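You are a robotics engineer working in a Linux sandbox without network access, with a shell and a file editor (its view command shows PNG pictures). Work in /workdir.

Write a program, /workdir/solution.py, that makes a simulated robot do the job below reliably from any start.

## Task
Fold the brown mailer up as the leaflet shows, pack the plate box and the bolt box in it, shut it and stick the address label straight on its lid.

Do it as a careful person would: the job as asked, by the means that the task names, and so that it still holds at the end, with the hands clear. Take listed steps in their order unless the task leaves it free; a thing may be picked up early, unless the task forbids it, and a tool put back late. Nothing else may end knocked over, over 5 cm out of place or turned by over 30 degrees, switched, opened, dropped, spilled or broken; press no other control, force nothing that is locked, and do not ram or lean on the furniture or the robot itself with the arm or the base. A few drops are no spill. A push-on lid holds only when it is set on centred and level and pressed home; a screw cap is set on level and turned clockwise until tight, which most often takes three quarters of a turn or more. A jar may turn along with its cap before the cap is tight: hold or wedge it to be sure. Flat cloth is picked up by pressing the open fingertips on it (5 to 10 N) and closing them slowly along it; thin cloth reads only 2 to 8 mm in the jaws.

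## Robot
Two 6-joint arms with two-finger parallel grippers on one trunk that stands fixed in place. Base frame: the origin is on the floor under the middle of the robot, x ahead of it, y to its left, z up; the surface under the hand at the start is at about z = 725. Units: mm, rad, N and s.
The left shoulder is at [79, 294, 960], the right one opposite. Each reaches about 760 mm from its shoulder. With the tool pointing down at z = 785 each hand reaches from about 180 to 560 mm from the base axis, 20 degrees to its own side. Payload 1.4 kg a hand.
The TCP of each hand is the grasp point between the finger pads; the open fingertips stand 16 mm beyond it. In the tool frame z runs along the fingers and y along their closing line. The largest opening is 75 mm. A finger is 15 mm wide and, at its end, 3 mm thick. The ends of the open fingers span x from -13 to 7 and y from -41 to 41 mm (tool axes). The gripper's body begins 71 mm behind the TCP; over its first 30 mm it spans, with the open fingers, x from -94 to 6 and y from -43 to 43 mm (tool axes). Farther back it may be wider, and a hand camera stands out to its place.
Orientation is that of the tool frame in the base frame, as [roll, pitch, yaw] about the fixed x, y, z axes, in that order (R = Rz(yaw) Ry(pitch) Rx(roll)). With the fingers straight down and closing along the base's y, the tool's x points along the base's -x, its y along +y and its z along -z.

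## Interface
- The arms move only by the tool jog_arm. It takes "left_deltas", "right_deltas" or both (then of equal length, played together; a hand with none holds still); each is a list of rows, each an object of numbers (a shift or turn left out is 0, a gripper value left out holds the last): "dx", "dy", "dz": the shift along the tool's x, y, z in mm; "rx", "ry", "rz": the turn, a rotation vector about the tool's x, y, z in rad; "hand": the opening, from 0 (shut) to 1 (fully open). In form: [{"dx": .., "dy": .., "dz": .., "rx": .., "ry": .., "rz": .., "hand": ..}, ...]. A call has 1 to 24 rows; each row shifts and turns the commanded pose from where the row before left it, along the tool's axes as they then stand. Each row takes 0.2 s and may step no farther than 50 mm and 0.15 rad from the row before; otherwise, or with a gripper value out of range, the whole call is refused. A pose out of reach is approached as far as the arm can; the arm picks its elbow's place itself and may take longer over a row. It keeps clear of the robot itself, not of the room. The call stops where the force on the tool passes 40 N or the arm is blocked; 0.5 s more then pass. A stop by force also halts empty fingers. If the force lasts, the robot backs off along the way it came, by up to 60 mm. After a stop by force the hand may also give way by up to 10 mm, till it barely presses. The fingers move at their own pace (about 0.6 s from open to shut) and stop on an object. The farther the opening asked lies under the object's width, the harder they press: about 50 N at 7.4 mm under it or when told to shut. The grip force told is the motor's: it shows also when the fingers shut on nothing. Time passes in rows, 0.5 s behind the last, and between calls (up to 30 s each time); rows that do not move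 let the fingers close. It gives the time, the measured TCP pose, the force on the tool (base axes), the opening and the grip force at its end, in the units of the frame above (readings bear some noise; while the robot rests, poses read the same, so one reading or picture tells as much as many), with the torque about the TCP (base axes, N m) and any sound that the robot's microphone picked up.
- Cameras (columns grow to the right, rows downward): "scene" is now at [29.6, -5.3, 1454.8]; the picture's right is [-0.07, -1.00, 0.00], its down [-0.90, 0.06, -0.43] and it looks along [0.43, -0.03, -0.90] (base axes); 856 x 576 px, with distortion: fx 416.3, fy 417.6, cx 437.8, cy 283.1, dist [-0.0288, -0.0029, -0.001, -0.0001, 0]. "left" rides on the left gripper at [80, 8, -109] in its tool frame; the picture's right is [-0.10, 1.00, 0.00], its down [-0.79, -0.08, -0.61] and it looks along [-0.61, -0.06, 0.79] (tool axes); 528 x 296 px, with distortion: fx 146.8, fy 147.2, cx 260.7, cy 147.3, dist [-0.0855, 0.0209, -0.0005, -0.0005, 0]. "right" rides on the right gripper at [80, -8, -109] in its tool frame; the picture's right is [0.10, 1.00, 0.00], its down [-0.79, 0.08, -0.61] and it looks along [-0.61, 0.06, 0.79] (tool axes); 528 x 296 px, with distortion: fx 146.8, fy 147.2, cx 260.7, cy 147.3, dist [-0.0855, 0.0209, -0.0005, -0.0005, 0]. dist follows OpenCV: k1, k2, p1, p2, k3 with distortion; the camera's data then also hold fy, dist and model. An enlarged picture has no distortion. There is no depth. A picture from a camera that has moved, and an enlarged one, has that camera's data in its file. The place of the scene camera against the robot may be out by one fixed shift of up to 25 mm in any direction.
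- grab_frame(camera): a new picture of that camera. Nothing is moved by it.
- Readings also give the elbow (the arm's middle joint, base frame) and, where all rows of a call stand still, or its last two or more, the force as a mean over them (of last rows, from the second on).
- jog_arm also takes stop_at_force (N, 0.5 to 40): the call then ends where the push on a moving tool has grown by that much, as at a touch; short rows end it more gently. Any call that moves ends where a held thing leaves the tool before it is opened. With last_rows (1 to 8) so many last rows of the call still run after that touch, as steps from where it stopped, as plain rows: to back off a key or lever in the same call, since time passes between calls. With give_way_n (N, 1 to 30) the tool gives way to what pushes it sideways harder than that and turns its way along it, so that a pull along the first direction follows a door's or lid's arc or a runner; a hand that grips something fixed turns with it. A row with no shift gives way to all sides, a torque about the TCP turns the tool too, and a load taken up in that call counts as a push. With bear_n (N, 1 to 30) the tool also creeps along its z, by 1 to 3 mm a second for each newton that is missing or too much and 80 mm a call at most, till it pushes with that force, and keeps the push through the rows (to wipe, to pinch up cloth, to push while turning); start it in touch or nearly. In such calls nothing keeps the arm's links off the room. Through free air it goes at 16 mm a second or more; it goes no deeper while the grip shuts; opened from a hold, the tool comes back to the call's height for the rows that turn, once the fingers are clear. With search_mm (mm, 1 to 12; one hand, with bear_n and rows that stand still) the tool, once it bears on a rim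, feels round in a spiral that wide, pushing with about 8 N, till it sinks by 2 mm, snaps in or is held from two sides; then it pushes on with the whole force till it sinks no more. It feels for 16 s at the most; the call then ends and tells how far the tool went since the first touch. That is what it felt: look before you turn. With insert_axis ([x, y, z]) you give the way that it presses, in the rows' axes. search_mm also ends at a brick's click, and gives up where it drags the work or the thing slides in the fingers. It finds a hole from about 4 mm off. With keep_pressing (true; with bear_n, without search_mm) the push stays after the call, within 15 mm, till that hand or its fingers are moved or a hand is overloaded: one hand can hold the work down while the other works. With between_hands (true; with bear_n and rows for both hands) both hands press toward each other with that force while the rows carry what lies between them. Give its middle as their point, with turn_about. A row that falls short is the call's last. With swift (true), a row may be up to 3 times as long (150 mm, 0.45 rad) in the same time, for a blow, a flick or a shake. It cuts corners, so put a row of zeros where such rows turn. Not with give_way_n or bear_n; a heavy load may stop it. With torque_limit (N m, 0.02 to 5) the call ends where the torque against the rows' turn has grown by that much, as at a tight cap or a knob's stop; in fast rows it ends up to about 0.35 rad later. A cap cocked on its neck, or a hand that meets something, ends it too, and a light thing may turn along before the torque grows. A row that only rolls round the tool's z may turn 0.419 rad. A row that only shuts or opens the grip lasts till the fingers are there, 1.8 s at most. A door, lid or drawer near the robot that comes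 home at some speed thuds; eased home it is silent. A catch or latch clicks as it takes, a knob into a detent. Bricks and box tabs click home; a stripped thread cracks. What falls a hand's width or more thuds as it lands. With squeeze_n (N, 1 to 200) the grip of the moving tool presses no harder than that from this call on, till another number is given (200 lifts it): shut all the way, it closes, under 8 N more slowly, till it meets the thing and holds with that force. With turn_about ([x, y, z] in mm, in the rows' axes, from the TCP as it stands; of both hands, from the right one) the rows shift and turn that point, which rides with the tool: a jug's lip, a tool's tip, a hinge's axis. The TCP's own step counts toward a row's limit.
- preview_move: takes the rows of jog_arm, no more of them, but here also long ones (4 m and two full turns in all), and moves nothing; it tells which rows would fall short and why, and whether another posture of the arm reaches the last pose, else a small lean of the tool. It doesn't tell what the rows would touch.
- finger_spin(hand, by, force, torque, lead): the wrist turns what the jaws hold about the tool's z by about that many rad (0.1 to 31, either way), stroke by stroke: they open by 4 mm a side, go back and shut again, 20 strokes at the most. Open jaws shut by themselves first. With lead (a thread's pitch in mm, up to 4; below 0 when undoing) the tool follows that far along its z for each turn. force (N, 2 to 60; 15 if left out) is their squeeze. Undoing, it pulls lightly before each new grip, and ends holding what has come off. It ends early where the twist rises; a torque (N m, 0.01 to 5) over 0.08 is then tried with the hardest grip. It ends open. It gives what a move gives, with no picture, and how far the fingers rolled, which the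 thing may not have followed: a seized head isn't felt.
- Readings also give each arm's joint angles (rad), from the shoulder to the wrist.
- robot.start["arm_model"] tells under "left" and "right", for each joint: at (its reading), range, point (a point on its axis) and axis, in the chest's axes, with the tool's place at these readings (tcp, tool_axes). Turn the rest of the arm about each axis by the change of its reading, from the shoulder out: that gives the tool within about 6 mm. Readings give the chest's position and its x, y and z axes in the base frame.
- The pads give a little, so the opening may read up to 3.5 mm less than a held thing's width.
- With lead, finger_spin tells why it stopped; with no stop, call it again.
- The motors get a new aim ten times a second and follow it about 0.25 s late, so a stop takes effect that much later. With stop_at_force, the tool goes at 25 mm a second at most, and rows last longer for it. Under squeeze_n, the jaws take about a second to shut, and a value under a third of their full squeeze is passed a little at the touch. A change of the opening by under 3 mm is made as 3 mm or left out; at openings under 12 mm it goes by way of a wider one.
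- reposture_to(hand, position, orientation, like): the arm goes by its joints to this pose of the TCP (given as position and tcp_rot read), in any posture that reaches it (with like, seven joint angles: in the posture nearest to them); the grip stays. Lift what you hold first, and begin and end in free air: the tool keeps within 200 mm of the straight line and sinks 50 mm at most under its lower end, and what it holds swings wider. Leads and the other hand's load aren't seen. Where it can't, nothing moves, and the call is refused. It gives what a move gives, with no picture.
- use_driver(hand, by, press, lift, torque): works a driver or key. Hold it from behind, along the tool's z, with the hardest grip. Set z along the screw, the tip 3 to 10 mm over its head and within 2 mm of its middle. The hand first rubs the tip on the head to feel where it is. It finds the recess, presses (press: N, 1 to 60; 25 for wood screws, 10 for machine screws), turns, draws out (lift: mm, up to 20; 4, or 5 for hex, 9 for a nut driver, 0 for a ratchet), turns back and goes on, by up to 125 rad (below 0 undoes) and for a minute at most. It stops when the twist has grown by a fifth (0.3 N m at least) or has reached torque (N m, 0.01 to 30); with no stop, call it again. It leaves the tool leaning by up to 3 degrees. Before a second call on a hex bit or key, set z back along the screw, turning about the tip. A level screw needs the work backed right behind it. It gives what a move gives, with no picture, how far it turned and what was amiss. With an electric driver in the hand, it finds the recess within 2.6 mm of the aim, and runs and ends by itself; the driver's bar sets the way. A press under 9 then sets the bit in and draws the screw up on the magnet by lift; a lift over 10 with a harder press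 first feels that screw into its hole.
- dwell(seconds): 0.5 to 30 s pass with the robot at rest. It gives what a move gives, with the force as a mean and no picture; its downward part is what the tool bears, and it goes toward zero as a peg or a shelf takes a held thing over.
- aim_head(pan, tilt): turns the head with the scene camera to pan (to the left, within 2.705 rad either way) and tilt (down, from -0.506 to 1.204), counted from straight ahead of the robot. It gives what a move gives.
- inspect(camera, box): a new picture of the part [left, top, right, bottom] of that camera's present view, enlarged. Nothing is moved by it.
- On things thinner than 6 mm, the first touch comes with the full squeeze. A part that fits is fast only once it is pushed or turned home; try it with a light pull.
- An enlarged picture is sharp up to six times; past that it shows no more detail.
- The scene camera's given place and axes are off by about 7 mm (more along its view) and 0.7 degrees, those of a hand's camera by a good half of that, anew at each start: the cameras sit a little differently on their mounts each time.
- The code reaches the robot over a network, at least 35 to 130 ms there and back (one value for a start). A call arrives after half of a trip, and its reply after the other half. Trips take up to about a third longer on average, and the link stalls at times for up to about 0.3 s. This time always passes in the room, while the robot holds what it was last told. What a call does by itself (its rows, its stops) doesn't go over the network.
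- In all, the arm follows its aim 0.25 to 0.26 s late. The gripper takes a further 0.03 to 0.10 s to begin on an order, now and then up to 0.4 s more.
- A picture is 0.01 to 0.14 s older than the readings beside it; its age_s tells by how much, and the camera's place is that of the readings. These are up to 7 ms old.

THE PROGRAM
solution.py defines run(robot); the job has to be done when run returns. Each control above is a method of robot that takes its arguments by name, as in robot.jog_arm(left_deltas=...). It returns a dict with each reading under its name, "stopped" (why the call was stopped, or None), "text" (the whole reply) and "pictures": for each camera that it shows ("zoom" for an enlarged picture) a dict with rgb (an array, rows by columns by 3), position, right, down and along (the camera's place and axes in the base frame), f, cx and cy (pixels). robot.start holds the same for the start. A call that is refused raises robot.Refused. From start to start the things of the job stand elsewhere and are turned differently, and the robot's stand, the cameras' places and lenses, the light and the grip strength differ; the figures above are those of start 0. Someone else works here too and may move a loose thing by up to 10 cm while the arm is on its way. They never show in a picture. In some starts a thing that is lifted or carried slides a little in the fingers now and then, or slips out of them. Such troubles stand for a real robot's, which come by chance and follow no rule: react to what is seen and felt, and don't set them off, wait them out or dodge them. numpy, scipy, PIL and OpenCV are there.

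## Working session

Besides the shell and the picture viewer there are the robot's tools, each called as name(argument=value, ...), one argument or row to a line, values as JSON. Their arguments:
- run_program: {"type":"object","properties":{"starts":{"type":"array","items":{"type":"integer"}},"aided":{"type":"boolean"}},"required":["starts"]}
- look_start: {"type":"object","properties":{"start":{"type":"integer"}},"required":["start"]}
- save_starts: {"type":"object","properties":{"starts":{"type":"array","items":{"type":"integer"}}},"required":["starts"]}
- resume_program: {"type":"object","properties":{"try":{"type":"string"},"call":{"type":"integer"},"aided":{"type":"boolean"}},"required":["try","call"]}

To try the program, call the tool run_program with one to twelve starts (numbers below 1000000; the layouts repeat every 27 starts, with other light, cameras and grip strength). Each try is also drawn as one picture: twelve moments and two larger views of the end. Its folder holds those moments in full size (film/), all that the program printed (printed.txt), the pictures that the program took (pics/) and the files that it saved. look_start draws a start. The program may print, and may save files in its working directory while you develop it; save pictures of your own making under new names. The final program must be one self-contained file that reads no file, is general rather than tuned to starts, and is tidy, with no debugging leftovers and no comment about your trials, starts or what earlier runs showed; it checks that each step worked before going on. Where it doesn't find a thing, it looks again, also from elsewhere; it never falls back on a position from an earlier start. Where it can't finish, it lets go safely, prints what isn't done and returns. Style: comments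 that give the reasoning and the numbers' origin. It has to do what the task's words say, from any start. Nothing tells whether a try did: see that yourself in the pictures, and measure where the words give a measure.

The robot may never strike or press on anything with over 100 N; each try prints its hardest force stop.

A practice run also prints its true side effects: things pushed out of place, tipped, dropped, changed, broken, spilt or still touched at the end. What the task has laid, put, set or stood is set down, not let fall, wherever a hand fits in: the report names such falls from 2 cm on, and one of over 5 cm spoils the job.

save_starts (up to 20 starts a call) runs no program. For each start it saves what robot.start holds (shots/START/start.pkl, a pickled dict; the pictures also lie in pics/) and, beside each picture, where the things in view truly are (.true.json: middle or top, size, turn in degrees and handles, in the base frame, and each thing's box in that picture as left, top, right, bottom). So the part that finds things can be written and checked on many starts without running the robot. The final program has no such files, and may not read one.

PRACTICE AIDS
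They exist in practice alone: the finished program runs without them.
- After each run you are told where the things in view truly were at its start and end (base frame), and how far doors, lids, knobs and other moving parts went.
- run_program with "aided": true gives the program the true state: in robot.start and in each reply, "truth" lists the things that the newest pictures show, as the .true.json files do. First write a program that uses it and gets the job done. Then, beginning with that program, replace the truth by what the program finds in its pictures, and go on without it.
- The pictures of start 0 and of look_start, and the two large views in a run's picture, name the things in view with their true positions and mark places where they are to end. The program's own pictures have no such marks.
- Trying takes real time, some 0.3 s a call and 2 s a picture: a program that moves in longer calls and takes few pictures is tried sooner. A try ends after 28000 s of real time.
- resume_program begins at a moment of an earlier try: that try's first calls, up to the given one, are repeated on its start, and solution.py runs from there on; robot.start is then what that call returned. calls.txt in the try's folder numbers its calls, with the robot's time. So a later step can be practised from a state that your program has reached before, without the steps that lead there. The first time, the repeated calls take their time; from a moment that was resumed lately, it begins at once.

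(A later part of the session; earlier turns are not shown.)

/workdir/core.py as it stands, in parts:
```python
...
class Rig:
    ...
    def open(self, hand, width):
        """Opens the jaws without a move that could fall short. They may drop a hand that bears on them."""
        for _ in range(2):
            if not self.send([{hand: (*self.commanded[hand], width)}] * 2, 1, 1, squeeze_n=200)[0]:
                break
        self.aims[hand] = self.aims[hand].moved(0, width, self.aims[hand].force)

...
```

```bash
cd /workdir; cat src/o_fold.py
```

```text
    def track(self, hand, aims, stride=2, slack=np.inf, **options):
        """Plays pushes a few at a time, each time making up for how far the soft arm has fallen short.
        That is done along the push only: friction ties the finger to the card in the other ways."""
        bias = 0.0
        for k in range(0, len(aims), stride):
            part = aims[k:k + stride]
            self.play(hand, [a.moved(bias * unit(a.force), force=a.force) for a in part], **options)
            miss = part[-1].point - self.mailer.local(self.rig.tip(hand, part[-1].at))
            way = unit(part[-1].force)
            bias = np.clip(bias + 0.7 * miss @ way * (not self.dry), -20, 20)
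            self.trace(f"miss {miss} bias {bias:.0f}", hand)
            if np.linalg.norm(miss - min(miss @ way, 0) * way) > slack:
                raise Blocked("the finger is held back")

    def pry(self, move, roll, shift):
        """Rolls the hand by `roll` degrees, standing `shift` mm farther out. Tells whether the flap then
        presses on the finger."""
        rig, hand, stand, inner, wide = self.rig, move.hand, move.stand.moved(shift * move.hinge.flat), move.inner, move.wide
        axis, push = self.mailer.R @ np.cross(move.hinge.flat, move.hinge.raised), -20 * UP
        # The squeeze draws the inner fingertip towards the crease, so the arm pulls against that.
        pull = push - move.pull * self.mailer.R @ move.hinge.flat
        rolled = lambda angle, opening, force: Aim(pivot.point, turn(axis * np.radians(angle)) @ pivot.R, opening, force, inner(max(opening, move.length + 2)))
        self.play(hand, [stand.moved(8 * UP)], step=8)
        miss = (stand.point - self.mailer.local(rig.tip(hand, stand.at))) * (1 - UP)
        both = Aim(stand.tcp + move.R @ inner(0) + miss, move.R, wide, at=inner(0))
        self.play(hand, [both.moved(3 * UP), both, both.moved(0, force=-10 * UP)], step=8)
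        for _ in range(2):
            rig.go({hand: rig.here(hand, inner(0.8 * wide)).moved(0, force=push)}, step=8)
        # The inner fingertip slides at about 14 N. The jaws are told an opening at which they press so
        # hard with that tip still inside the crease; left to shut, they would draw it onto the flap.
        rig.go({hand: [rig.aims[hand].moved(0, move.length + move.spare + more, pull) for more in (3.5, 3.5, 0, 0)]}, squeeze_n=200)
        pivot = rig.here(hand, inner(move.length + 2))
        rig.go({hand: [rolled(a, move.length + (move.spare if a < 20 else -2.6), pull) for a in np.linspace(0, roll, 8)]}, swing=0.05)
        risen = rig.squeeze(hand) > 1.5
        rig.go({hand: [rolled(roll, wide, push)] * 2 + [rolled(a, wide, push / 2) for a in np.linspace(roll, 1, 4)]}, swing=0.1)
        self.let_go(hand, 14)
        return risen or self.dry

    def start_flap(self, name, moves, nips):
        """Pries the named flap in one of the given ways, while the other hand holds the base. The first
        hold on the edge is only as deep as the card is thick, so a stiff flap is raised a little first, in
        up to `nips` goes; then the finger can take it from lower down. Tells whether it stays up."""
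        move = moves[self.arrange(*[move.work for move in moves])]
        self.hold(OTHER[move.hand], BASE, lambda x, y: abs(x + 40 * SIDE[move.hand]) + abs(y), move.work[move.hand],
                  [{name: angle} for angle in (12, 30, 55)], force=18)
        self.travel(move.hand, move.stand.moved(25 * UP).placed(self.mailer))
        shifts = itertools.islice(itertools.cycle((-1, -4, 2, -2, 0)), self.tried.count(name), None)
        self.tried += [name, (name, move.hand)]
        any(self.pry(move, 26, next(shifts)) for _ in range(nips))
        self.pry(move, 44, -1 if nips else next(shifts))
        self.let_go(move.hand)
        self.let_go(OTHER[move.hand])
        self.angles[name] = 18
        self.park()
        self.review(sweep(name, 0, 40))
        return self.raised(name)

    def raised(self, name):
        """A well pried flap springs back to 16 degrees or more; the look can take a flat one for up to 11."""
        return name in self.tried and self.bent(name) > max(16.5 - self.tried.count(name), 12)

    def fold_front(self):
        if self.bent("front") < 25:
            pries = [Pry(hand, crease("front", {}, x=SIDE[hand] * 45), 62, vec(-SIDE[hand], 0, 0), 35, True) for hand in HANDS]
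            # A pry that has failed twice is left to the other hand, if that has room for it.
            fresh = [pry for pry in pries if self.tried.count(("front", pry.hand)) < 2]
            if not self.start_flap("front", fresh if len(fresh) == 1 and self.best_place(fresh[0].work)[1] > 5 else pries, 6):
                return
        moves = [FrontFold(hand, self.bent("front")) for hand in HANDS]
        move = moves[self.arrange(*[move.work for move in moves])]
        hand = move.hand
        self.travel(hand, move.entry[0].placed(self.mailer))
        self.hold(OTHER[hand], BASE, lambda x, y: abs(x + SIDE[hand] * 30) + 2 * y, move.work[hand], move.shapes)
        self.play(hand, move.entry, step=10)
        self.track(hand, move.arc, step=10)
        self.rig.wait(8)
        self.trace("over", hand)
        self.play(hand, move.out, step=15)
        self.angles["front"] = 81
        self.let_go(OTHER[hand])

    def fold_back(self):
        ready = lambda move: not move.flat or self.bent(f"{move.hand} wing") > 25

        def score(move):
            pry = np.inf if ready(move) else max(self.best_place(pry.work)[0] for pry in move.pries)
            return min(pry, self.best_place(move.work)[0]) - 6 * self.tried.count(move.hand)
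        move = max((BackFold(hand, self.angles) for hand in HANDS), key=score)
        hand, grip = move.hand, move.grip
        self.tried.append(hand)
        if not ready(move) and not self.start_flap(f"{hand} wing", move.pries, 1):
            return
        self.arrange(move.work)
        self.travel(hand, move.entry[0].placed(self.mailer))
        self.hold(OTHER[hand], BASE, lambda x, y: abs(x) - 2 * y, move.first[::2], [{"back": a} for a in (70, 86)])
        self.play(hand, move.entry, step=10)
        self.play(hand, move.pinch[:-1], step=10)
        self.play(hand, move.pinch[-1:] * 3, squeeze_n=12)
        self.trace("pinched", hand)
        self.track(hand, move.first, step=12)
        self.trace("up", hand)
        # The lid would come down on a hand that stands on the base, so that hand moves to the side flap.
        self.play(hand, [grip(a) for a in (74, 64, 54, 44)], step=20)
        self.let_go(OTHER[hand], 70)
        self.angles["back"], self.holding = 44, hand
        self.hold(OTHER[hand], FLAPS[OTHER[hand]], lambda x, y: abs(x), move.second[::2], [{"back": a} for a in (90, 110, 125, move.over)])
        self.track(hand, move.second, step=12)
        self.rig.wait(8)
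        self.trace("over", hand)
        self.play(hand, [grip(a) for a in np.linspace(move.over, 82, 7)], step=20)
        self.play(hand, [grip(82).moved(0, 30)] * 2, squeeze_n=200)
        self.play(hand, [grip(82).moved(-60 * grip(82).R[:, 2], 30)], step=15)
        self.angles.update({"back": 81, f"{hand} wing": 5})
        self.let_go(OTHER[hand])

    def pusher(self, hand, stations):
        """Aims for a shut fingertip at each station (point, push, the card's shape there; mailer frame).
        Of all chains of attitudes, it takes the one that keeps best clear of card, things and joint limits."""
        rig, R = self.rig, self.mailer.R @ ATTITUDES
        other, costs = rig.balls(OTHER[hand]), []
        for k, (point, push, shape) in enumerate(stations):
            tree = cKDTree(np.vstack([self.mailer(card_points(shape)), *self.things.values()]))
            # Neither edge of the triangular finger may pass through the card.
            edges = np.vstack([R @ edge for edge in (vec(0, 0, -1), unit(vec(-1, 0, -1)))])
            crossed = Card(self.mailer, shape).cast(self.mailer(point), edges).min(1).reshape(2, -1).min(0) < 100
            cost = 2e4 * crossed
            # The first station must also be open to a hand that comes in along its fingers.
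            for back in (0,) if k else (0, 25, 55):
                tcp = self.mailer(point) - np.einsum("nij,nj->ni", R, leading(ATTITUDES, push)) - back * R[..., 2]
                margin = rig.margin(hand, tcp, R)
                cost += (40 * np.maximum(0.35 - margin, 0)) ** 2 + 2e5 * np.maximum(0.08 - margin, 0)
                good = cost < cost.min() + 2e4
                centres, radii = balls = arm_balls(rig.arms[hand], tcp[good], R[good], 0)
                free = np.minimum(tree.query(centres, distance_upper_bound=70)[0], centres[..., 2] - self.table) - radii
                # The farther a part is from the fingertip, the less sure its place.
                need = np.minimum(0.35 * (np.linalg.norm(centres - self.mailer(point), axis=-1) - 10), 25)
                cost[good] += (np.maximum(need - free, 0) ** 2 * 8 / (np.maximum(need, 0) + 3)).max(1) + np.maximum(45 - gap(balls, other), 0) ** 2
            costs.append(cost)
        chain = cheapest_chain(costs, SWING_COST)[0]
        self.note(f"pusher cost {cheapest_chain(costs, SWING_COST)[1]:.0f}", *[f"{np.degrees(np.arctan2(*R[1::-1, 2])):.0f}/{np.degrees(np.arccos(-R[2, 2])):.0f}/{np.degrees(np.arctan2(*R[1::-1, 0])):.0f}" for R in ATTITUDES[chain]])
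        return [Aim(point, R, 0, push, leading(R, push)) for (point, push, _), R in zip(stations, ATTITUDES[chain])]

    def push_flap(self, hand, name, over, rest, spot, force, seconds=5):
        """Pushes the standing flap `name` to the angle `over` by a finger on `spot` (panel, x, y), keeps it
        there till the crease has set, and backs out. It should spring back to `rest`."""
        if self.locked:
            self.hold_wall(OTHER[hand])
        elif not self.holding:
            self.hold(OTHER[hand], FLAPS[OTHER[hand]], lambda x, y: abs(x), force=18)
        start = self.angles.get(name, 0)
        way = np.sign(over - start)

        def station(angle, behind, force):
            shape = {**self.angles, name: angle}
            point, normal = outside(shape, *spot, behind if way > 0 else -behind - CARD)
            return point, way * force * normal, shape
        angles = np.linspace(start + 5 * way, over, int(abs(over - start) / 14) + 2)
        first, *arc = self.pusher(hand, [station(start, 18, 1e-3)] + [station(a, 0, force) for a in angles])
        clear = first.moved(-55 * first.R[:, 2])
        self.approach(hand, clear)
        self.play(hand, [first], step=15)
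        self.track(hand, arc, 3, step=12)
        self.rig.wait(seconds)
        self.play(hand, [a.moved(0) for a in arc[::-1]] + [first, clear], step=25)
        self.angles[name] = rest
        self.trace("done", hand)

    def fold_ear(self, hand, wall):
        name = f"{hand} {wall} ear"
        self.push_flap(hand, name, 158, 90, (name, SIDE[hand] * 149, 86 if wall == "back" else -86), 1.0)

    def right_wall(self, hand, wall):
        spot = (f"{hand} wing", SIDE[hand] * 128, 195) if wall == "back" else ("front", SIDE[hand] * 70, -108)
        self.push_flap(hand, wall, 96, 79, spot, 1.0 if wall == "back" else 3.0, 1)

    def flatten_wing(self, hand):
        name = f"{hand} wing"
        self.push_flap(hand, name, -15, 0, (name, SIDE[hand] * 135, 195), 1.2, 4)

    def roll_side(self, hand):
        move = SideRoll(hand, self.bent(f"{hand} outer"), self.bent(f"{hand} top", f"{hand} inner"))
        rig, root = self.rig, move.root
        self.arrange(together(move.work, self.handle() or move.stand))
        self.travel(hand, move.entry[0].placed(self.mailer))
        if self.locked:
            self.hold_wall(OTHER[hand])
        else:
            self.hold(OTHER[hand], BASE, lambda x, y: abs(x + 50 * SIDE[hand]) + abs(y), move.work[hand], [move.shape(90, 90)], force=18)
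        self.look()
        self.play(hand, move.entry, step=10)
        # On its right way the finger keeps within 10 mm of its aims.
        self.track(hand, move.lift, 4, slack=18, step=12)
        self.trace("lifted", hand)
        self.track(hand, move.bend, slack=18, step=10)
        # The inner wall passes the ears only while the outer one stands within 84 to 91 degrees.
        for shift in np.outer((0, 3, -3, 6, -6), root.flat):
            bias = np.zeros(3)
            for aim in move.close[:-3]:
                for _ in range(3):
                    self.play(hand, [aim.moved(bias + shift, force=aim.force)], step=6)
                    miss = aim.point + shift - self.mailer.local(rig.tip(hand, fingertip(aim.R, root.flat, rig.opening(hand))))
                    bias = np.clip(bias + 0.8 * miss * (1, 0, 0.6) * (not self.dry), (-15, 0, -5), (15, 0, 8))
                    if abs(miss[0]) < 1.6 and miss[2] > -4:
                        break
                if miss[2] < -8:
                    self.trace(f"jam {miss}", hand)
                    break
            else:
                break
        self.play(hand, [a.moved(bias * (1, 0, 0) + shift, force=a.force) for a in move.close[-3:]], step=6)
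        return move

    def latch_side(self, move, latched):
        """Rolling the hand about its palm works as a cam, and draws the inner wall down into its slots."""
        rig, hand = self.rig, move.hand
        x, y = self.mailer.local(rig.tip(hand, PALM))[0], move.palm[1]
        excess = 0.0

        def press(roll, force, squeeze, opening=0):
            """The hand sinks as the wall gives, so the force is fed forward from where it has got to; gives
            how far it sank. The robot stops with over 22 N on the palm, or near the other arm; neither does harm."""
            nonlocal excess
            palm = np.clip(self.mailer.local(rig.tip(hand, PALM)), (x, y - 9, 0), (x, y + 5, np.inf))
            aim = Aim(palm, move.attitude(roll), opening, -max(force - excess, 4) * UP, PALM).placed(self.mailer)
            if rig.margin(hand, *rig.arms[hand].command(aim)) > 0.02 or roll < 10:
                try:
                    rig.go({hand: [aim] * 2}, step=8, swing=0.04, squeeze_n=float(squeeze))
                    excess = np.clip(excess + 0.6 * (rig.force(hand)[2] - force - 2) * (force > 15), 0, 8)
                except Blocked as reason:
                    if "force" in str(reason):
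                        raise
                    excess = min(excess + 3, 8)
            return palm[2] - self.mailer.local(rig.tip(hand, PALM))[2]
        press(0, 8, 35, 13)
        for force, squeeze in ((20, 26), (20, 32), (22, 28), (22, 34), (24, 30), (24, 38)):
            for part in (0.5, 0.8, 1, 1, 1, 1):
                if latched() or press(7, part * (force - 2), 9) < 2.5 and part == 1:
                    break
            # Outer wall, ears and inner wall read 9 mm or more.
            if rig.opening(hand) < 7.5 and not latched() and not self.dry:
                raise Blocked("the side wall is not between the fingers")
            # A hard squeeze by an upright hand would only lever the wall's top up against the palm.
            for roll in (5, 10, 15, 20, 24, 28, 32):
                if not latched():
                    press(roll, force, np.interp(roll, (5, 20), (15, squeeze)))
        self.trace(f"latch {roll} {force} clicks {rig.clicks}", hand)
        rig.clicks += self.dry
        if not latched():
            raise Blocked("the tabs do not click")
        # The tabs click as they enter, and a straight press drives them home. The load comes off
        # before the jaws open, or the hand would drop onto the wall.
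        roll = 0.7 * np.degrees(np.linalg.norm(rotvec(rig.pose(hand)[1].T @ self.mailer.R @ move.attitude(0))))
        press(roll, 4, 20)
        rig.open(hand, max(rig.opening(hand) + 4, 22))
        excess = 0.0
        for force in (6, 16, 22):
            press(3, force, 200, 22)
        # The hand stays on the finished wall, to hold the box and to move it.
        self.release()
        for roll in (3, 8, 8):
            press(roll, 14, 200, 4)
        self.holding = hand

    def close_side(self, hand):
        """The tabs' click is the proof of a locked wall; its folds hide each other from the camera."""
        clicks = self.rig.clicks

        def latched():
            if self.rig.clicks > clicks:
                self.locked.add(hand)
                self.angles.update(locked_shape([hand]))
            return hand in self.locked
        try:
            self.latch_side(self.roll_side(hand), latched)
        finally:
            latched()

    def release(self):
        """Takes the hand that holds the mailer off it."""
        rig, hand = self.rig, self.holding
        if not hand:
            return
        aim = rig.aims[hand]
        if np.array_equal(aim.at, PALM):
            # The fingers reach deep down both faces of the wall, so they leave it in their own plane.
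            rig.go({hand: aim.moved(0, force=-4 * UP)}, step=12)
            here = rig.here(hand, PALM).moved(0, 44)
            up = unit(UP - here.R[:, 1] * here.R[2, 1])
            rig.go({hand: [here.moved(0, force=-4 * UP)] * 3 + [here, here.moved(25 * up)]}, step=8)
        elif rig.opening(hand) < 20:
            rig.go({hand: [aim.moved(0)] + [aim.moved(0, 26)] * 2}, step=8)
        self.let_go(hand, 70)
        self.travel(hand, self.home(hand))
```

```bash
cd /workdir; sed -n 1,130p src/s_steps.py; sed -n 1,140p src/g_moves.py
```

```text
    # ------------------------------------------------------------ the steps and their checks

    def recover(self, reason):
        """Lets go of the mailer, backs the hands out along their fingers and upwards, and parks them."""
        print(f"Backing out at {self.rig.reading['time_s']:.0f} s: {reason}")
        rig, hands, self.holding = self.rig, sorted(HANDS, key=lambda hand: hand == self.holding), None
        empty = lambda hand: not self.carried or hand != self.carried.hand
        for _ in range(4):
            low = [hand for hand in hands if rig.tip(hand)[2] < self.table + 260 and np.linalg.norm(rig.tip(hand) - self.home(hand).point) > 40]
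            for hand in low:
                with contextlib.suppress(Blocked):
                    rig.go({hand: rig.here(hand)}, step=12)
                if empty(hand):
                    rig.open(hand, min(rig.opening(hand) + 14, OPEN))
            for hand in low:
                here = rig.here(hand)
                ways = [[here.moved(-back * here.R[:, 2]), here.moved(up * UP - back * here.R[:, 2])]
                        for back, up in ((35, 45), (35, 15), (10, 45), (0, 30))]
                way = max(ways, key=lambda way: min(self.reach(hand, way), 0.03))
                # A hand at the end of its reach is left to `park`, which takes it back by its joints.
                with contextlib.suppress(Blocked):
                    rig.go({hand: way if self.reach(hand, way) > -0.03 else here}, step=12)
                    # Card that has sprung open and wedged itself between the fingers is set down again.
                    if empty(hand) and rig.squeeze(hand) > 2.5:
                        rig.go({hand: [way[0], here] + [here.moved(0, OPEN)] * 3 + way}, step=12)
            try:
                for hand in hands:
                    self.travel(hand, self.home(hand))
                return
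            except Blocked:
                self.note("BLOCKED recover")
                hands.reverse()
        raise GiveUp("an arm is stuck")

    def review(self, *doubts, place=(6, 2)):
        """Measures the mailer anew, and searches for it if it is not where it was."""
        before, doubts = (self.mailer, self.angles), [shapes for shapes in doubts if locked_shape(self.locked).keys().isdisjoint(shapes[0])]
        options = [(self.look(*doubts, place=place), self.mailer, self.angles)]
        # Some 60 % or more of the outline are found where the mailer is, and 10 % by chance.
        for aside, enough in ((400, 0.6), (560, 0.35)):
            if max(option[0] for option in options) > enough:
                break
            self.release()
            self.park(aside)
            view, guesses = self.view("scene"), []
            for shape in [{}] + [shape for shapes in doubts[:1] for shape in shapes]:
                self.mailer, self.angles = before[0], {**before[1], **shape}
                guesses.append((*self.search(view), self.angles))
            for self.mailer, _, self.angles in sorted(guesses, key=lambda guess: -guess[1])[:2]:
                options.append((self.look(*doubts, place=(15, 4)), self.mailer, self.angles))
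        matched, self.mailer, self.angles = max(options, key=lambda option: option[0])
        if matched < 0.35:
            raise GiveUp("the mailer is not to be seen")

    def ensure(self, what, done, step, *doubts, tries=4, anyway=False, needed=True):
        """Takes `step` till a look at the mailer shows that it is `done`; with `anyway` once in any case."""
        for count in range(tries + 1):
            if (count == tries or not anyway) and done() or count == tries and not needed:
                return
            if count == tries:
                raise GiveUp(what)
            self.begun(what, count)
            try:
                step()
                anyway = False
                self.park()
            except Blocked as reason:
                self.note(f"BLOCKED {what}: {reason}")
                self.trace("blocked", "left")
                self.recover(reason)
            self.review(*doubts)

    def persist(self, step):
        """Takes up a step again if a move between its checked parts was stopped. What is done is not redone."""
        for _ in range(3):
            try:
                return step()
            except Blocked as reason:
                self.note(f"BLOCKED step: {reason}")
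                trouble = str(reason)
                self.recover(reason)
        raise GiveUp(trouble)

    def finish(self):
        """Leaves the hands clear."""
        try:
            if self.carried:
                self.put_back()
            self.release()
            self.park()
        except Blocked as reason:
            with contextlib.suppress(GiveUp):
                self.recover(reason)

    def begun(self, what, count):
        pass

    def get_ready(self):
        for _ in range(3):
            self.park()
            self.find_mailer()
            self.note_room()
            if self.calibrate():
                self.look()
                self.note_room()
                return
        raise GiveUp("the hands' cameras do not show the mailer")

    def note_room(self):
        view = self.view("scene")
        self.edge, self.things["leaflet"] = locate_edge(view, self.table), locate_leaflet(view, self.table)
        self.survey(list(SIZES))
        self.park()

    def within(self, low, high, crease):
        return lambda: low <= self.bent(crease) <= high

    def fold_walls(self):
        # The inner side walls can be pried only while nothing else stands in the hand's way.
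        for hand in HANDS:
            inner = f"{hand} inner"
            pries = [Pry(hand, crease(inner, {}), 61, way * AWAY, lean) for lean in (22, 40) for way in (1, -1)]
            self.ensure(f"the {hand} side does not come off the table", lambda: self.raised(inner), lambda: self.start_flap(inner, pries, 0), tries=6)
        # Once an ear is folded in, it keeps its wall from being overfolded; so a poor fold is mended now.
        for least, tries in ((66, 6), (74, 2)):
            self.ensure("the front wall does not stand", self.within(least, 110, "front"), self.fold_front, sweep("front", 0, 80, 10), tries=tries, needed=tries > 2)
        self.ensure("the back wall does not stand", self.within(66, 110, "back"), self.fold_back, sweep("back", 0, 80, 10),
                    *[sweep(f"{hand} wing", -20, 40) for hand in HANDS], *[sweep(f"{hand} back ear", -40, 20) for hand in HANDS], tries=6)



# ---------------------------------------------------------------- the folds, as aims in the mailer's frame
#
# A crease keeps about 0.58 of the angle that it is held at for some seconds, so all flaps are overfolded.
# The long creases yield at about 0.33 N m, the wings' at 0.15 and the ears' at 0.05; the forces follow
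# from that. Each class has `work`, the aims by hand that decide where the mailer may lie for it.

AWAY = vec(0, 1, 0)
# The opening of a hand that holds the card down: fingertips so far apart keep it from turning.
STANCE = 62


def mirrored(hand, x, y, z, azimuth, tilt, camera, opening=0, force=0):
    """An aim that is given for the left hand, or its mirror image for the right one."""
    if hand == "right":
        x, azimuth, camera = -x, 180 - azimuth, 180 - camera
    return Aim((x, y, z), pointing(azimuth, tilt, camera), opening, -force * UP)


class Pry:
    """Raises a flat flap: one fingertip stands just inside its crease, the other squeezes its cut edge, and
    the hand rolls about the first. The slight roll at the start sets the outer fingertip on the table."""

    def __init__(self, hand, hinge, length, side, lean, stiff=False):
        self.hand, self.hinge, self.length, self.wide = hand, hinge, length, min(length + 18, OPEN)
        # The arm's pull on the edge (N), and by how much the jaws are told to stay wider than the flap.
        self.pull, self.spare = (9, -2.6) if stiff else (5, 0.5)
        self.R = hinge.astride(90 - 2.3, side, lean)
        self.stand = Aim(hinge.at(0, -max(9, 66 - length), -CARD / 2), self.R, self.wide, at=self.inner(self.wide))
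        self.work = {hand: [Aim(self.stand.point, hinge.astride(88 + roll, side, lean), self.wide, -20 * UP, self.stand.at)
                            for roll in (0, 15, 30, 44, 50)]}

    def inner(self, opening):
        return fingertip(self.R, -self.hinge.flat, opening)


class FrontFold:
    """One finger goes under the pried front wall and pushes it over; the other stays ahead of the wall."""

    def __init__(self, hand, first=0, over=142):
        self.hand, side, hinge = hand, vec(-SIDE[hand], 0, 0), crease("front", {}, x=SIDE[hand] * 70)

        def finger(point, attack, force=None):
            R = hinge.astride(attack, side, 38)
            return Aim(point, R, 40, force, fingertip(R, hinge.flat, 40))
        # The wall is a mere spring up to the angle that it was last bent to. At about 140 degrees the ears meet the side flaps.
        spring = max(first, 20), max(first / 0.58, 50)
        self.arc = [finger(hinge.at(a, np.interp(a, (20, 60), (52, 45)), np.interp(a, (20, 60), (12, 2.5))), np.interp(a, (50, 130), (60, 90)),
                           np.interp(a, spring, (1, 6)) * hinge.normal(a)) for a in np.linspace(max(first, 32), over, 16)]
        self.entry = [finger(hinge.at(0, r, -z), 60) for r, z in ((76, 50), (76, 36), (72, 8), (52, 8))]
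        if first > 32:
            self.entry = [self.arc[0].moved(out * hinge.along(first) - 10 * hinge.normal(first)) for out in (55, 0)]
        self.out = [finger(hinge.at(a, r, 6), 75) for a, r in ((120, 45), (100, 45), (78, 45), (80, 88))]
        self.work = {hand: self.entry + self.arc[1::2], OTHER[hand]: [mirrored(OTHER[hand], -35, 25, CARD, 120, 12, -90, STANCE, 22)]}
        self.shapes = [{"front": a} for a in (90, 120, over)]


class BackFold:
    """A pried wing, lightly pinched, is the handle by which lid and back wall are swung over."""

    def __init__(self, hand, angles, over=142):
        self.hand, self.over, self.flat = hand, over, angles["back"] < 15
        self.pries = [Pry(hand, crease(f"{hand} wing", {}, y=y), 54.5, AWAY, lean) for y, lean in ((202, 42), (188, 46), (202, 30))]
        self.entry = [self.grip(0, 0, 50, 76, 30), self.grip(0, 0, 50, 68, 4), self.grip(0, 0, 50, 24, 4)]
        self.pinch = [self.grip(0, 0, opening, 24, 5 + (opening == 0)) for opening in (40, 30, 20, 10, 7, 0)]
        start = 3 if self.flat else min(angles["back"], 62)
        self.first, self.second = self.arc(start, start + 17, 84), self.arc(46, 84, over)
        if not self.flat:
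            # After a fold that fell short the wing stands free in the air.
            spot = crease(f"{hand} wing", angles, y=192).at(angles[f"{hand} wing"], 24)
            self.pinch = [Aim(spot, self.first[0].R, opening) for opening in (50, 20, 0)]
            self.entry = [self.pinch[0].moved(-back * self.first[0].R[:, 2]) for back in (65, 0)]
        # The other hand must be able to stand on the base, and then on its side flap.
        self.work = {hand: self.entry + self.first[::3] + self.second[::-3],
                     OTHER[hand]: [mirrored(OTHER[hand], *stand, STANCE, 26) for stand in ((0, -25, CARD, 90, 12, -90), (-148, -19, CARD, 0, 24, 0))]}

    def grip(self, angle, force=0.0, opening=0, radius=22, under=None):
        # The wing bends and turns in the pinch on the way, which keeps the wrist within its range.
        lean, bend = np.interp(angle, (0, 20, 85, 125), (26, 20, -25, -42)), np.interp(angle, (0, 70, 142), (27, 24, -12))
        wall, wing = crease("back", {}), crease(f"{self.hand} wing", {"back": angle}, y=192)
        R = wing.astride(bend, wall.along(angle), lean)
        point = wing.at(bend, radius, 2) if under is None else wing.at(0, radius, -under)
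        return Aim(point, R, opening, force * wall.normal(angle), fingertip(R, -wing.normal(bend), opening))

    def arc(self, start, loaded, end):
        return [self.grip(a, np.interp(a, (start, loaded), (0.3, 2.6))) for a in np.linspace(start, end, int((end - start) / 8) + 1)]


class SideRoll:
    """One finger lifts the pried side and bends its inner wall over; then the other finger backs the outer
    wall, and the hand shuts on both. Last, the palm presses the tabs into their slots."""

    def __init__(self, hand, first=0, bent=17):
        """`first` and `bent` are the angles that outer and inner wall have kept from an earlier go."""
        self.hand, self.root = hand, crease(f"{hand} outer", {}, y=29)
        low = np.interp(bent, (12, 17), (1, 5))
        self.entry = [self.finger(self.root.at(0, r, -z), 48, 0) for r, z in ((150, 40), (141, low), (120, low))]
        # The inner crease gives by some 25 degrees under the push. The finger moves down the inner wall as
        # soon as it can, lest that wall slip away under it.
        bent = max(bent, 15)
        self.lift = [self.pushing(up, bent + np.interp(up, (0, 25), (9, 25)), 50, np.interp(up, (15, 45), (1.8, 2.2)),
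                                  OPEN if first > 15 else np.interp(up, (35, 75), (0, OPEN)), np.interp(up, (15, 45), (50, 32)), np.interp(up, (0, 35), (12, 1)))
                     for up in np.linspace(max(first, 4), 84, 12)]
        self.bend = [self.pushing(87, over, attack, 150 / radius, OPEN, radius, lean=lean)
                     for over, attack, radius, lean in ((46, 52, 37, 33), (58, 57, 43, 38), (70, 62, 48, 43), (82, 66, 50, 48)) if over > min(bent + 20, 80)]
        self.close = [self.closing(over) for over in (88, 100, 110, 120, 130, 142, 155, 168) if over > min(bent, 115)]
        if bent > 60 and first > 15:
            # A push on so bent an inner wall would bend it on, not raise the outer one.
            self.bend = self.bend * int(bent < 80)
            R = self.root.astride(62, AWAY, 48)
            self.lift = [Aim(self.root.at(up, 48, 2), R, OPEN, 3.5 * self.root.normal(up), fingertip(R, self.root.flat)) for up in np.linspace(min(first, 80), 88, 8)]
        if first > 15:
            self.entry = [self.lift[0].moved(15 * self.root.flat - back * self.lift[0].R[:, 2]) for back in (50, 0)]
        shut = Aim(self.root.at(90, 17, -3.2), self.close[-1].R, 0, at=self.close[-1].at * (1, 0, 1))
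        self.palm = shut.tcp + shut.R @ PALM
        rolled = [Aim(self.palm, self.attitude(roll), 20, -24 * UP, PALM) for roll in (0, 22)]
        self.work = {hand: self.entry + (self.lift + self.bend + self.close)[::2] + rolled}
        self.stand = {OTHER[hand]: [mirrored(OTHER[hand], -59, -25, CARD, 90, 12, -90, STANCE, 22)]}
        # The back ear lies under the lid's wing, which leaves the hand about one way to fold it.
        self.ear = {hand: [mirrored(hand, -149, 68, 25, 0, 52, -84), mirrored(hand, -64, 48, 25, 49, 52, -35)]}

    def attitude(self, roll):
        return self.root.astride(90 + roll, AWAY, 48)

    def shape(self, up, over):
        """The side's creases with its outer wall at `up` and its inner wall bent by `over` against that."""
        top = np.interp(over, (0, 40, 125, 180), (0, 10, 10, 60))
        return {f"{self.hand} outer": up, f"{self.hand} top": top, f"{self.hand} inner": over - top}

    def finger(self, point, attack, opening, force=None, lean=30):
        R = self.root.astride(attack, AWAY, lean)
        return Aim(point, R, opening, force, fingertip(R, self.root.normal(attack), opening))

    def on_wall(self, up, over, radius, behind=1.0):
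        return outside(self.shape(up, over), f"{self.hand} inner", SIDE[self.hand] * (177.4 + radius), 29, behind)

    def pushing(self, up, over, attack, force, opening, radius=50, behind=1.0, lean=30):
        point, normal = self.on_wall(up, over, radius, behind)
        return self.finger(point, attack, opening, force * normal, lean)
```

```bash
cd /workdir; cat > tmp/strip.py <<'E'
"""strip.py RUNDIR t0 t1 [kinds] [width] -> tmp/strip.png : the program's own pictures between two times"""
import sys,glob,re
from PIL import Image, ImageDraw
d,t0,t1=sys.argv[1],float(sys.argv[2]),float(sys.argv[3])
kinds=sys.argv[4].split(',') if len(sys.argv)>4 else ['scene','zoom','left','right']
W=int(sys.argv[5]) if len(sys.argv)>5 else 390
T={int(l.split()[0]):float(l.split()[1]) for l in open(f'{d}/calls.txt') if l[0].isdigit()}
ims=[]
for f in sorted(glob.glob(f'{d}/pics/*.png'),key=lambda f:int(f.split('/')[-1].split('_')[0])):
    n,k=f.split('/')[-1][:-4].split('_')[:2]
    t=T.get(int(n),0)
    if t0<=t<=t1 and k in kinds:
        im=Image.open(f).convert('RGB'); im.thumbnail((W,int(W*.72))); ImageDraw.Draw(im).text((3,3),f'{n} {k} {t:.0f}s',fill=(255,0,0)); ims.append(im)
c=1560//W; H=int(W*.72)
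M=Image.new('RGB',(W*c,H*((len(ims)+c-1)//c)))
for i,im in enumerate(ims): M.paste(im,((i%c)*W,(i//c)*H))
M.save('tmp/strip.png'); print(len(ims))
E
python3 tmp/strip.py runs/141_start188 1500 1612; awk '$2>1500 && $2<1612' runs/141_start188/calls.txt | tr '\n' ';'
```

```text
21
761 1504.7 s jog_arm;762 1504.8 s inspect;763 1504.9 s grab_frame;764 1505.4 s inspect;765 1505.5 s grab_frame;766 1506.0 s inspect;767 1506.1 s grab_frame;768 1506.6 s inspect;769 1507.4 s inspect;770 1529.3 s jog_arm;771 1531.3 s jog_arm;772 1531.3 s grab_frame;773 1532.9 s jog_arm;774 1534.9 s jog_arm;775 1538.1 s jog_arm;776 1543.5 s jog_arm;777 1544.6 s jog_arm;778 1545.4 s jog_arm;779 1546.2 s jog_arm;780 1548.1 s jog_arm;781 1548.2 s inspect;782 1551.2 s jog_arm;783 1553.0 s jog_arm;784 1557.8 s jog_arm;785 1557.9 s inspect;786 1558.0 s grab_frame;787 1558.5 s inspect;788 1563.2 s jog_arm;789 1564.0 s jog_arm;790 1564.8 s jog_arm;791 1565.5 s jog_arm;792 1566.3 s jog_arm;793 1566.3 s grab_frame;794 1568.1 s jog_arm;795 1571.1 s jog_arm;796 1572.5 s jog_arm;797 1583.7 s jog_arm;798 1583.8 s grab_frame;799 1584.5 s grab_frame;800 1586.1 s jog_arm;801 1586.9 s jog_arm;802 1587.7 s jog_arm;803 1588.4 s jog_arm;804 1590.8 s jog_arm;805 1592.0 s jog_arm;806 1594.3 s jog_arm;807 1600.1 s jog_arm;808 1600.9 s jog_arm;809 1601.0 s inspect;810 1601.1 s grab_frame;811 1601.8 s inspect;812 1602.0 s grab_frame;813 1602.5 s grab_frame;814 1603.0 s inspect;815 1610.5 s jog_arm;816 1610.6 s grab_frame;
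```

View /workdir/tmp/strip.png

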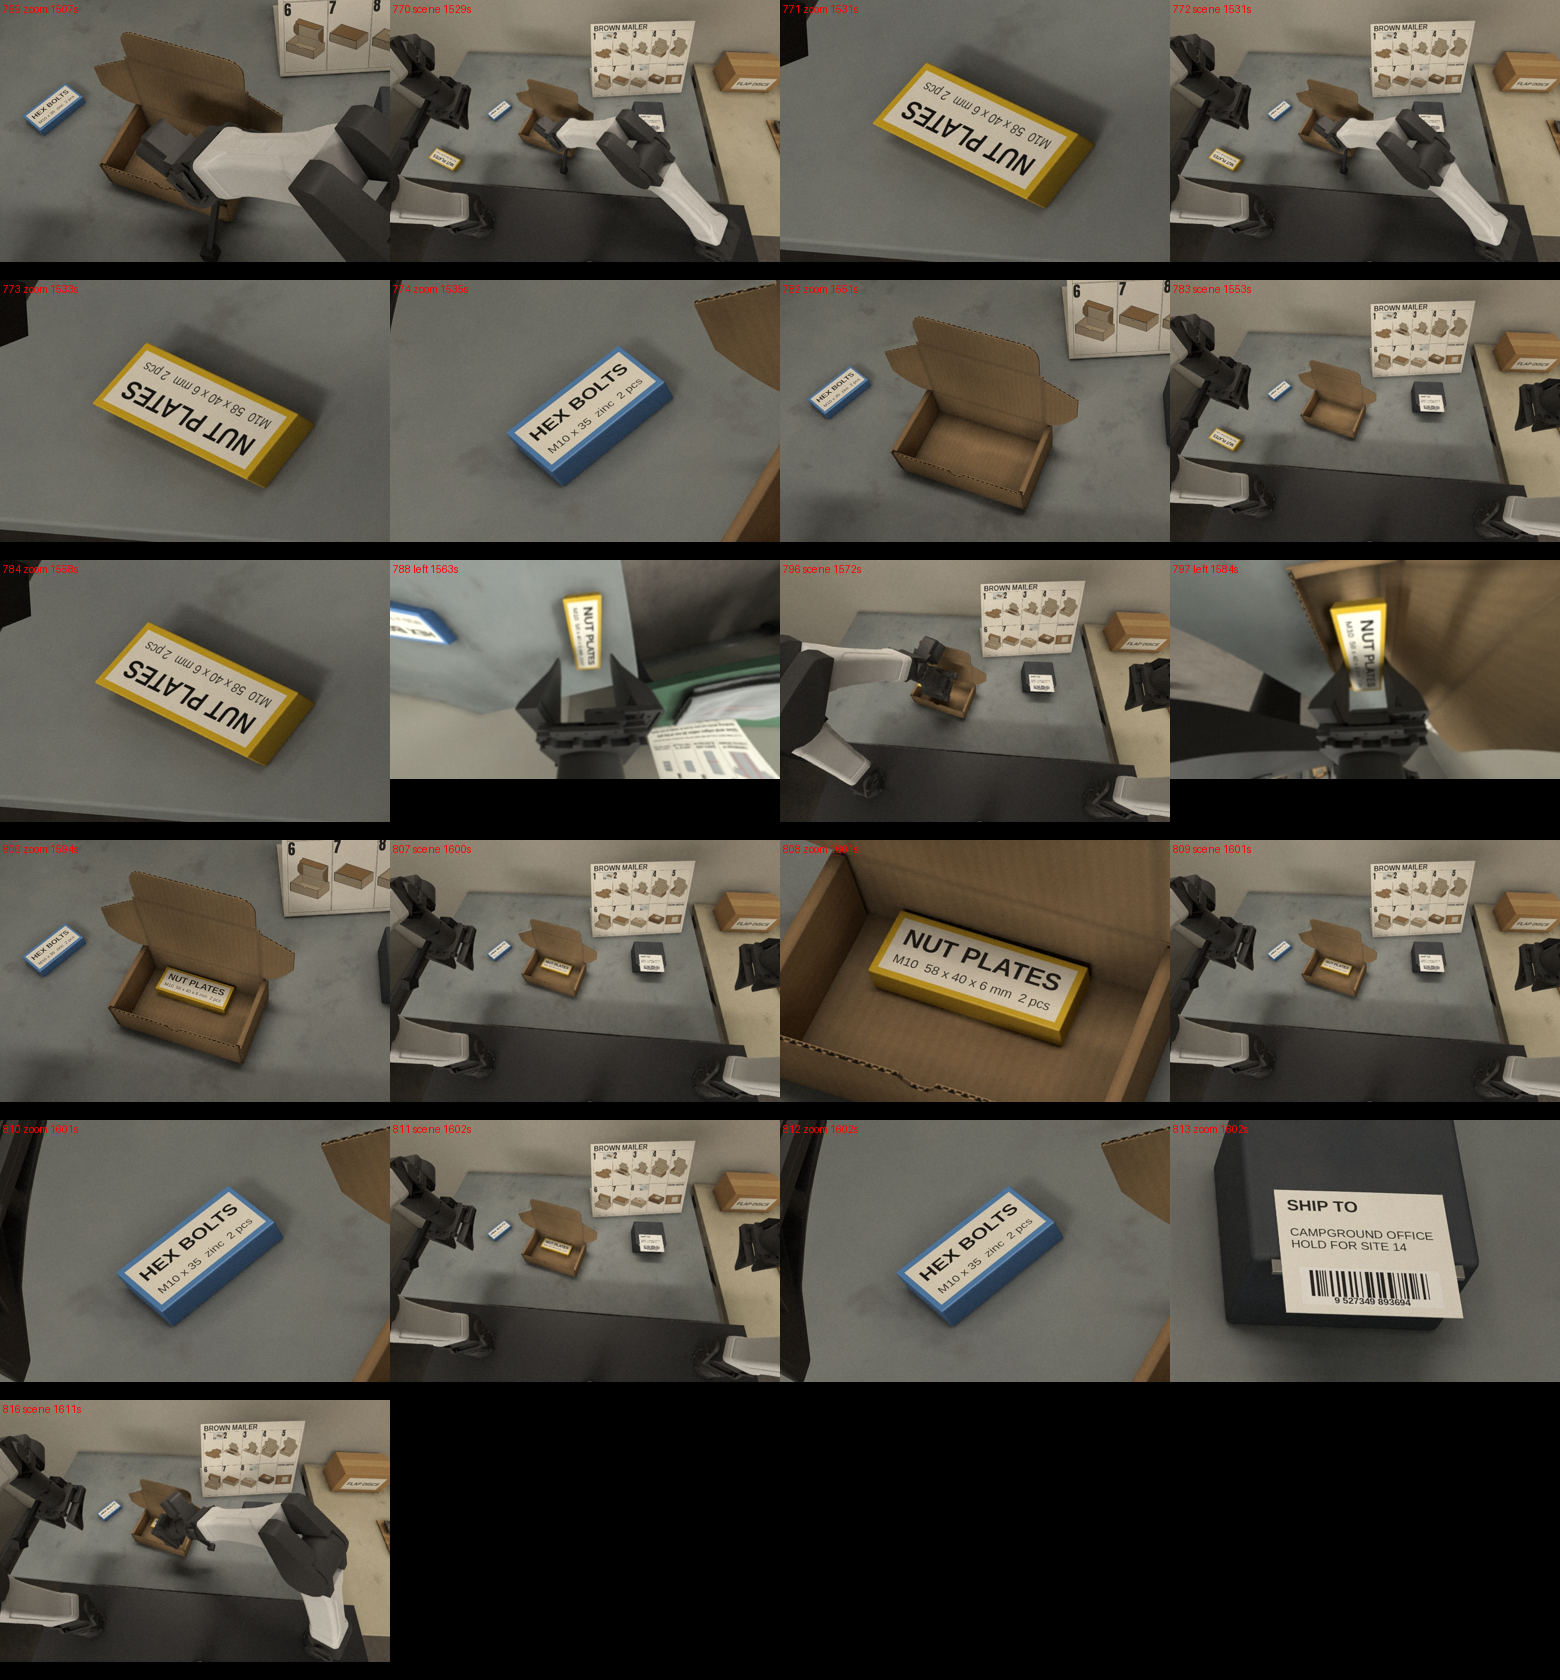

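```bash
cd /workdir; sed -i 's/^T={.*/T={}/; s/t=T.get(int(n),0)/t=int(n)/; s/ {t:.0f}s//' tmp/strip.py; python3 tmp/strip.py runs/141_start188 817 862
```

```text
14
```

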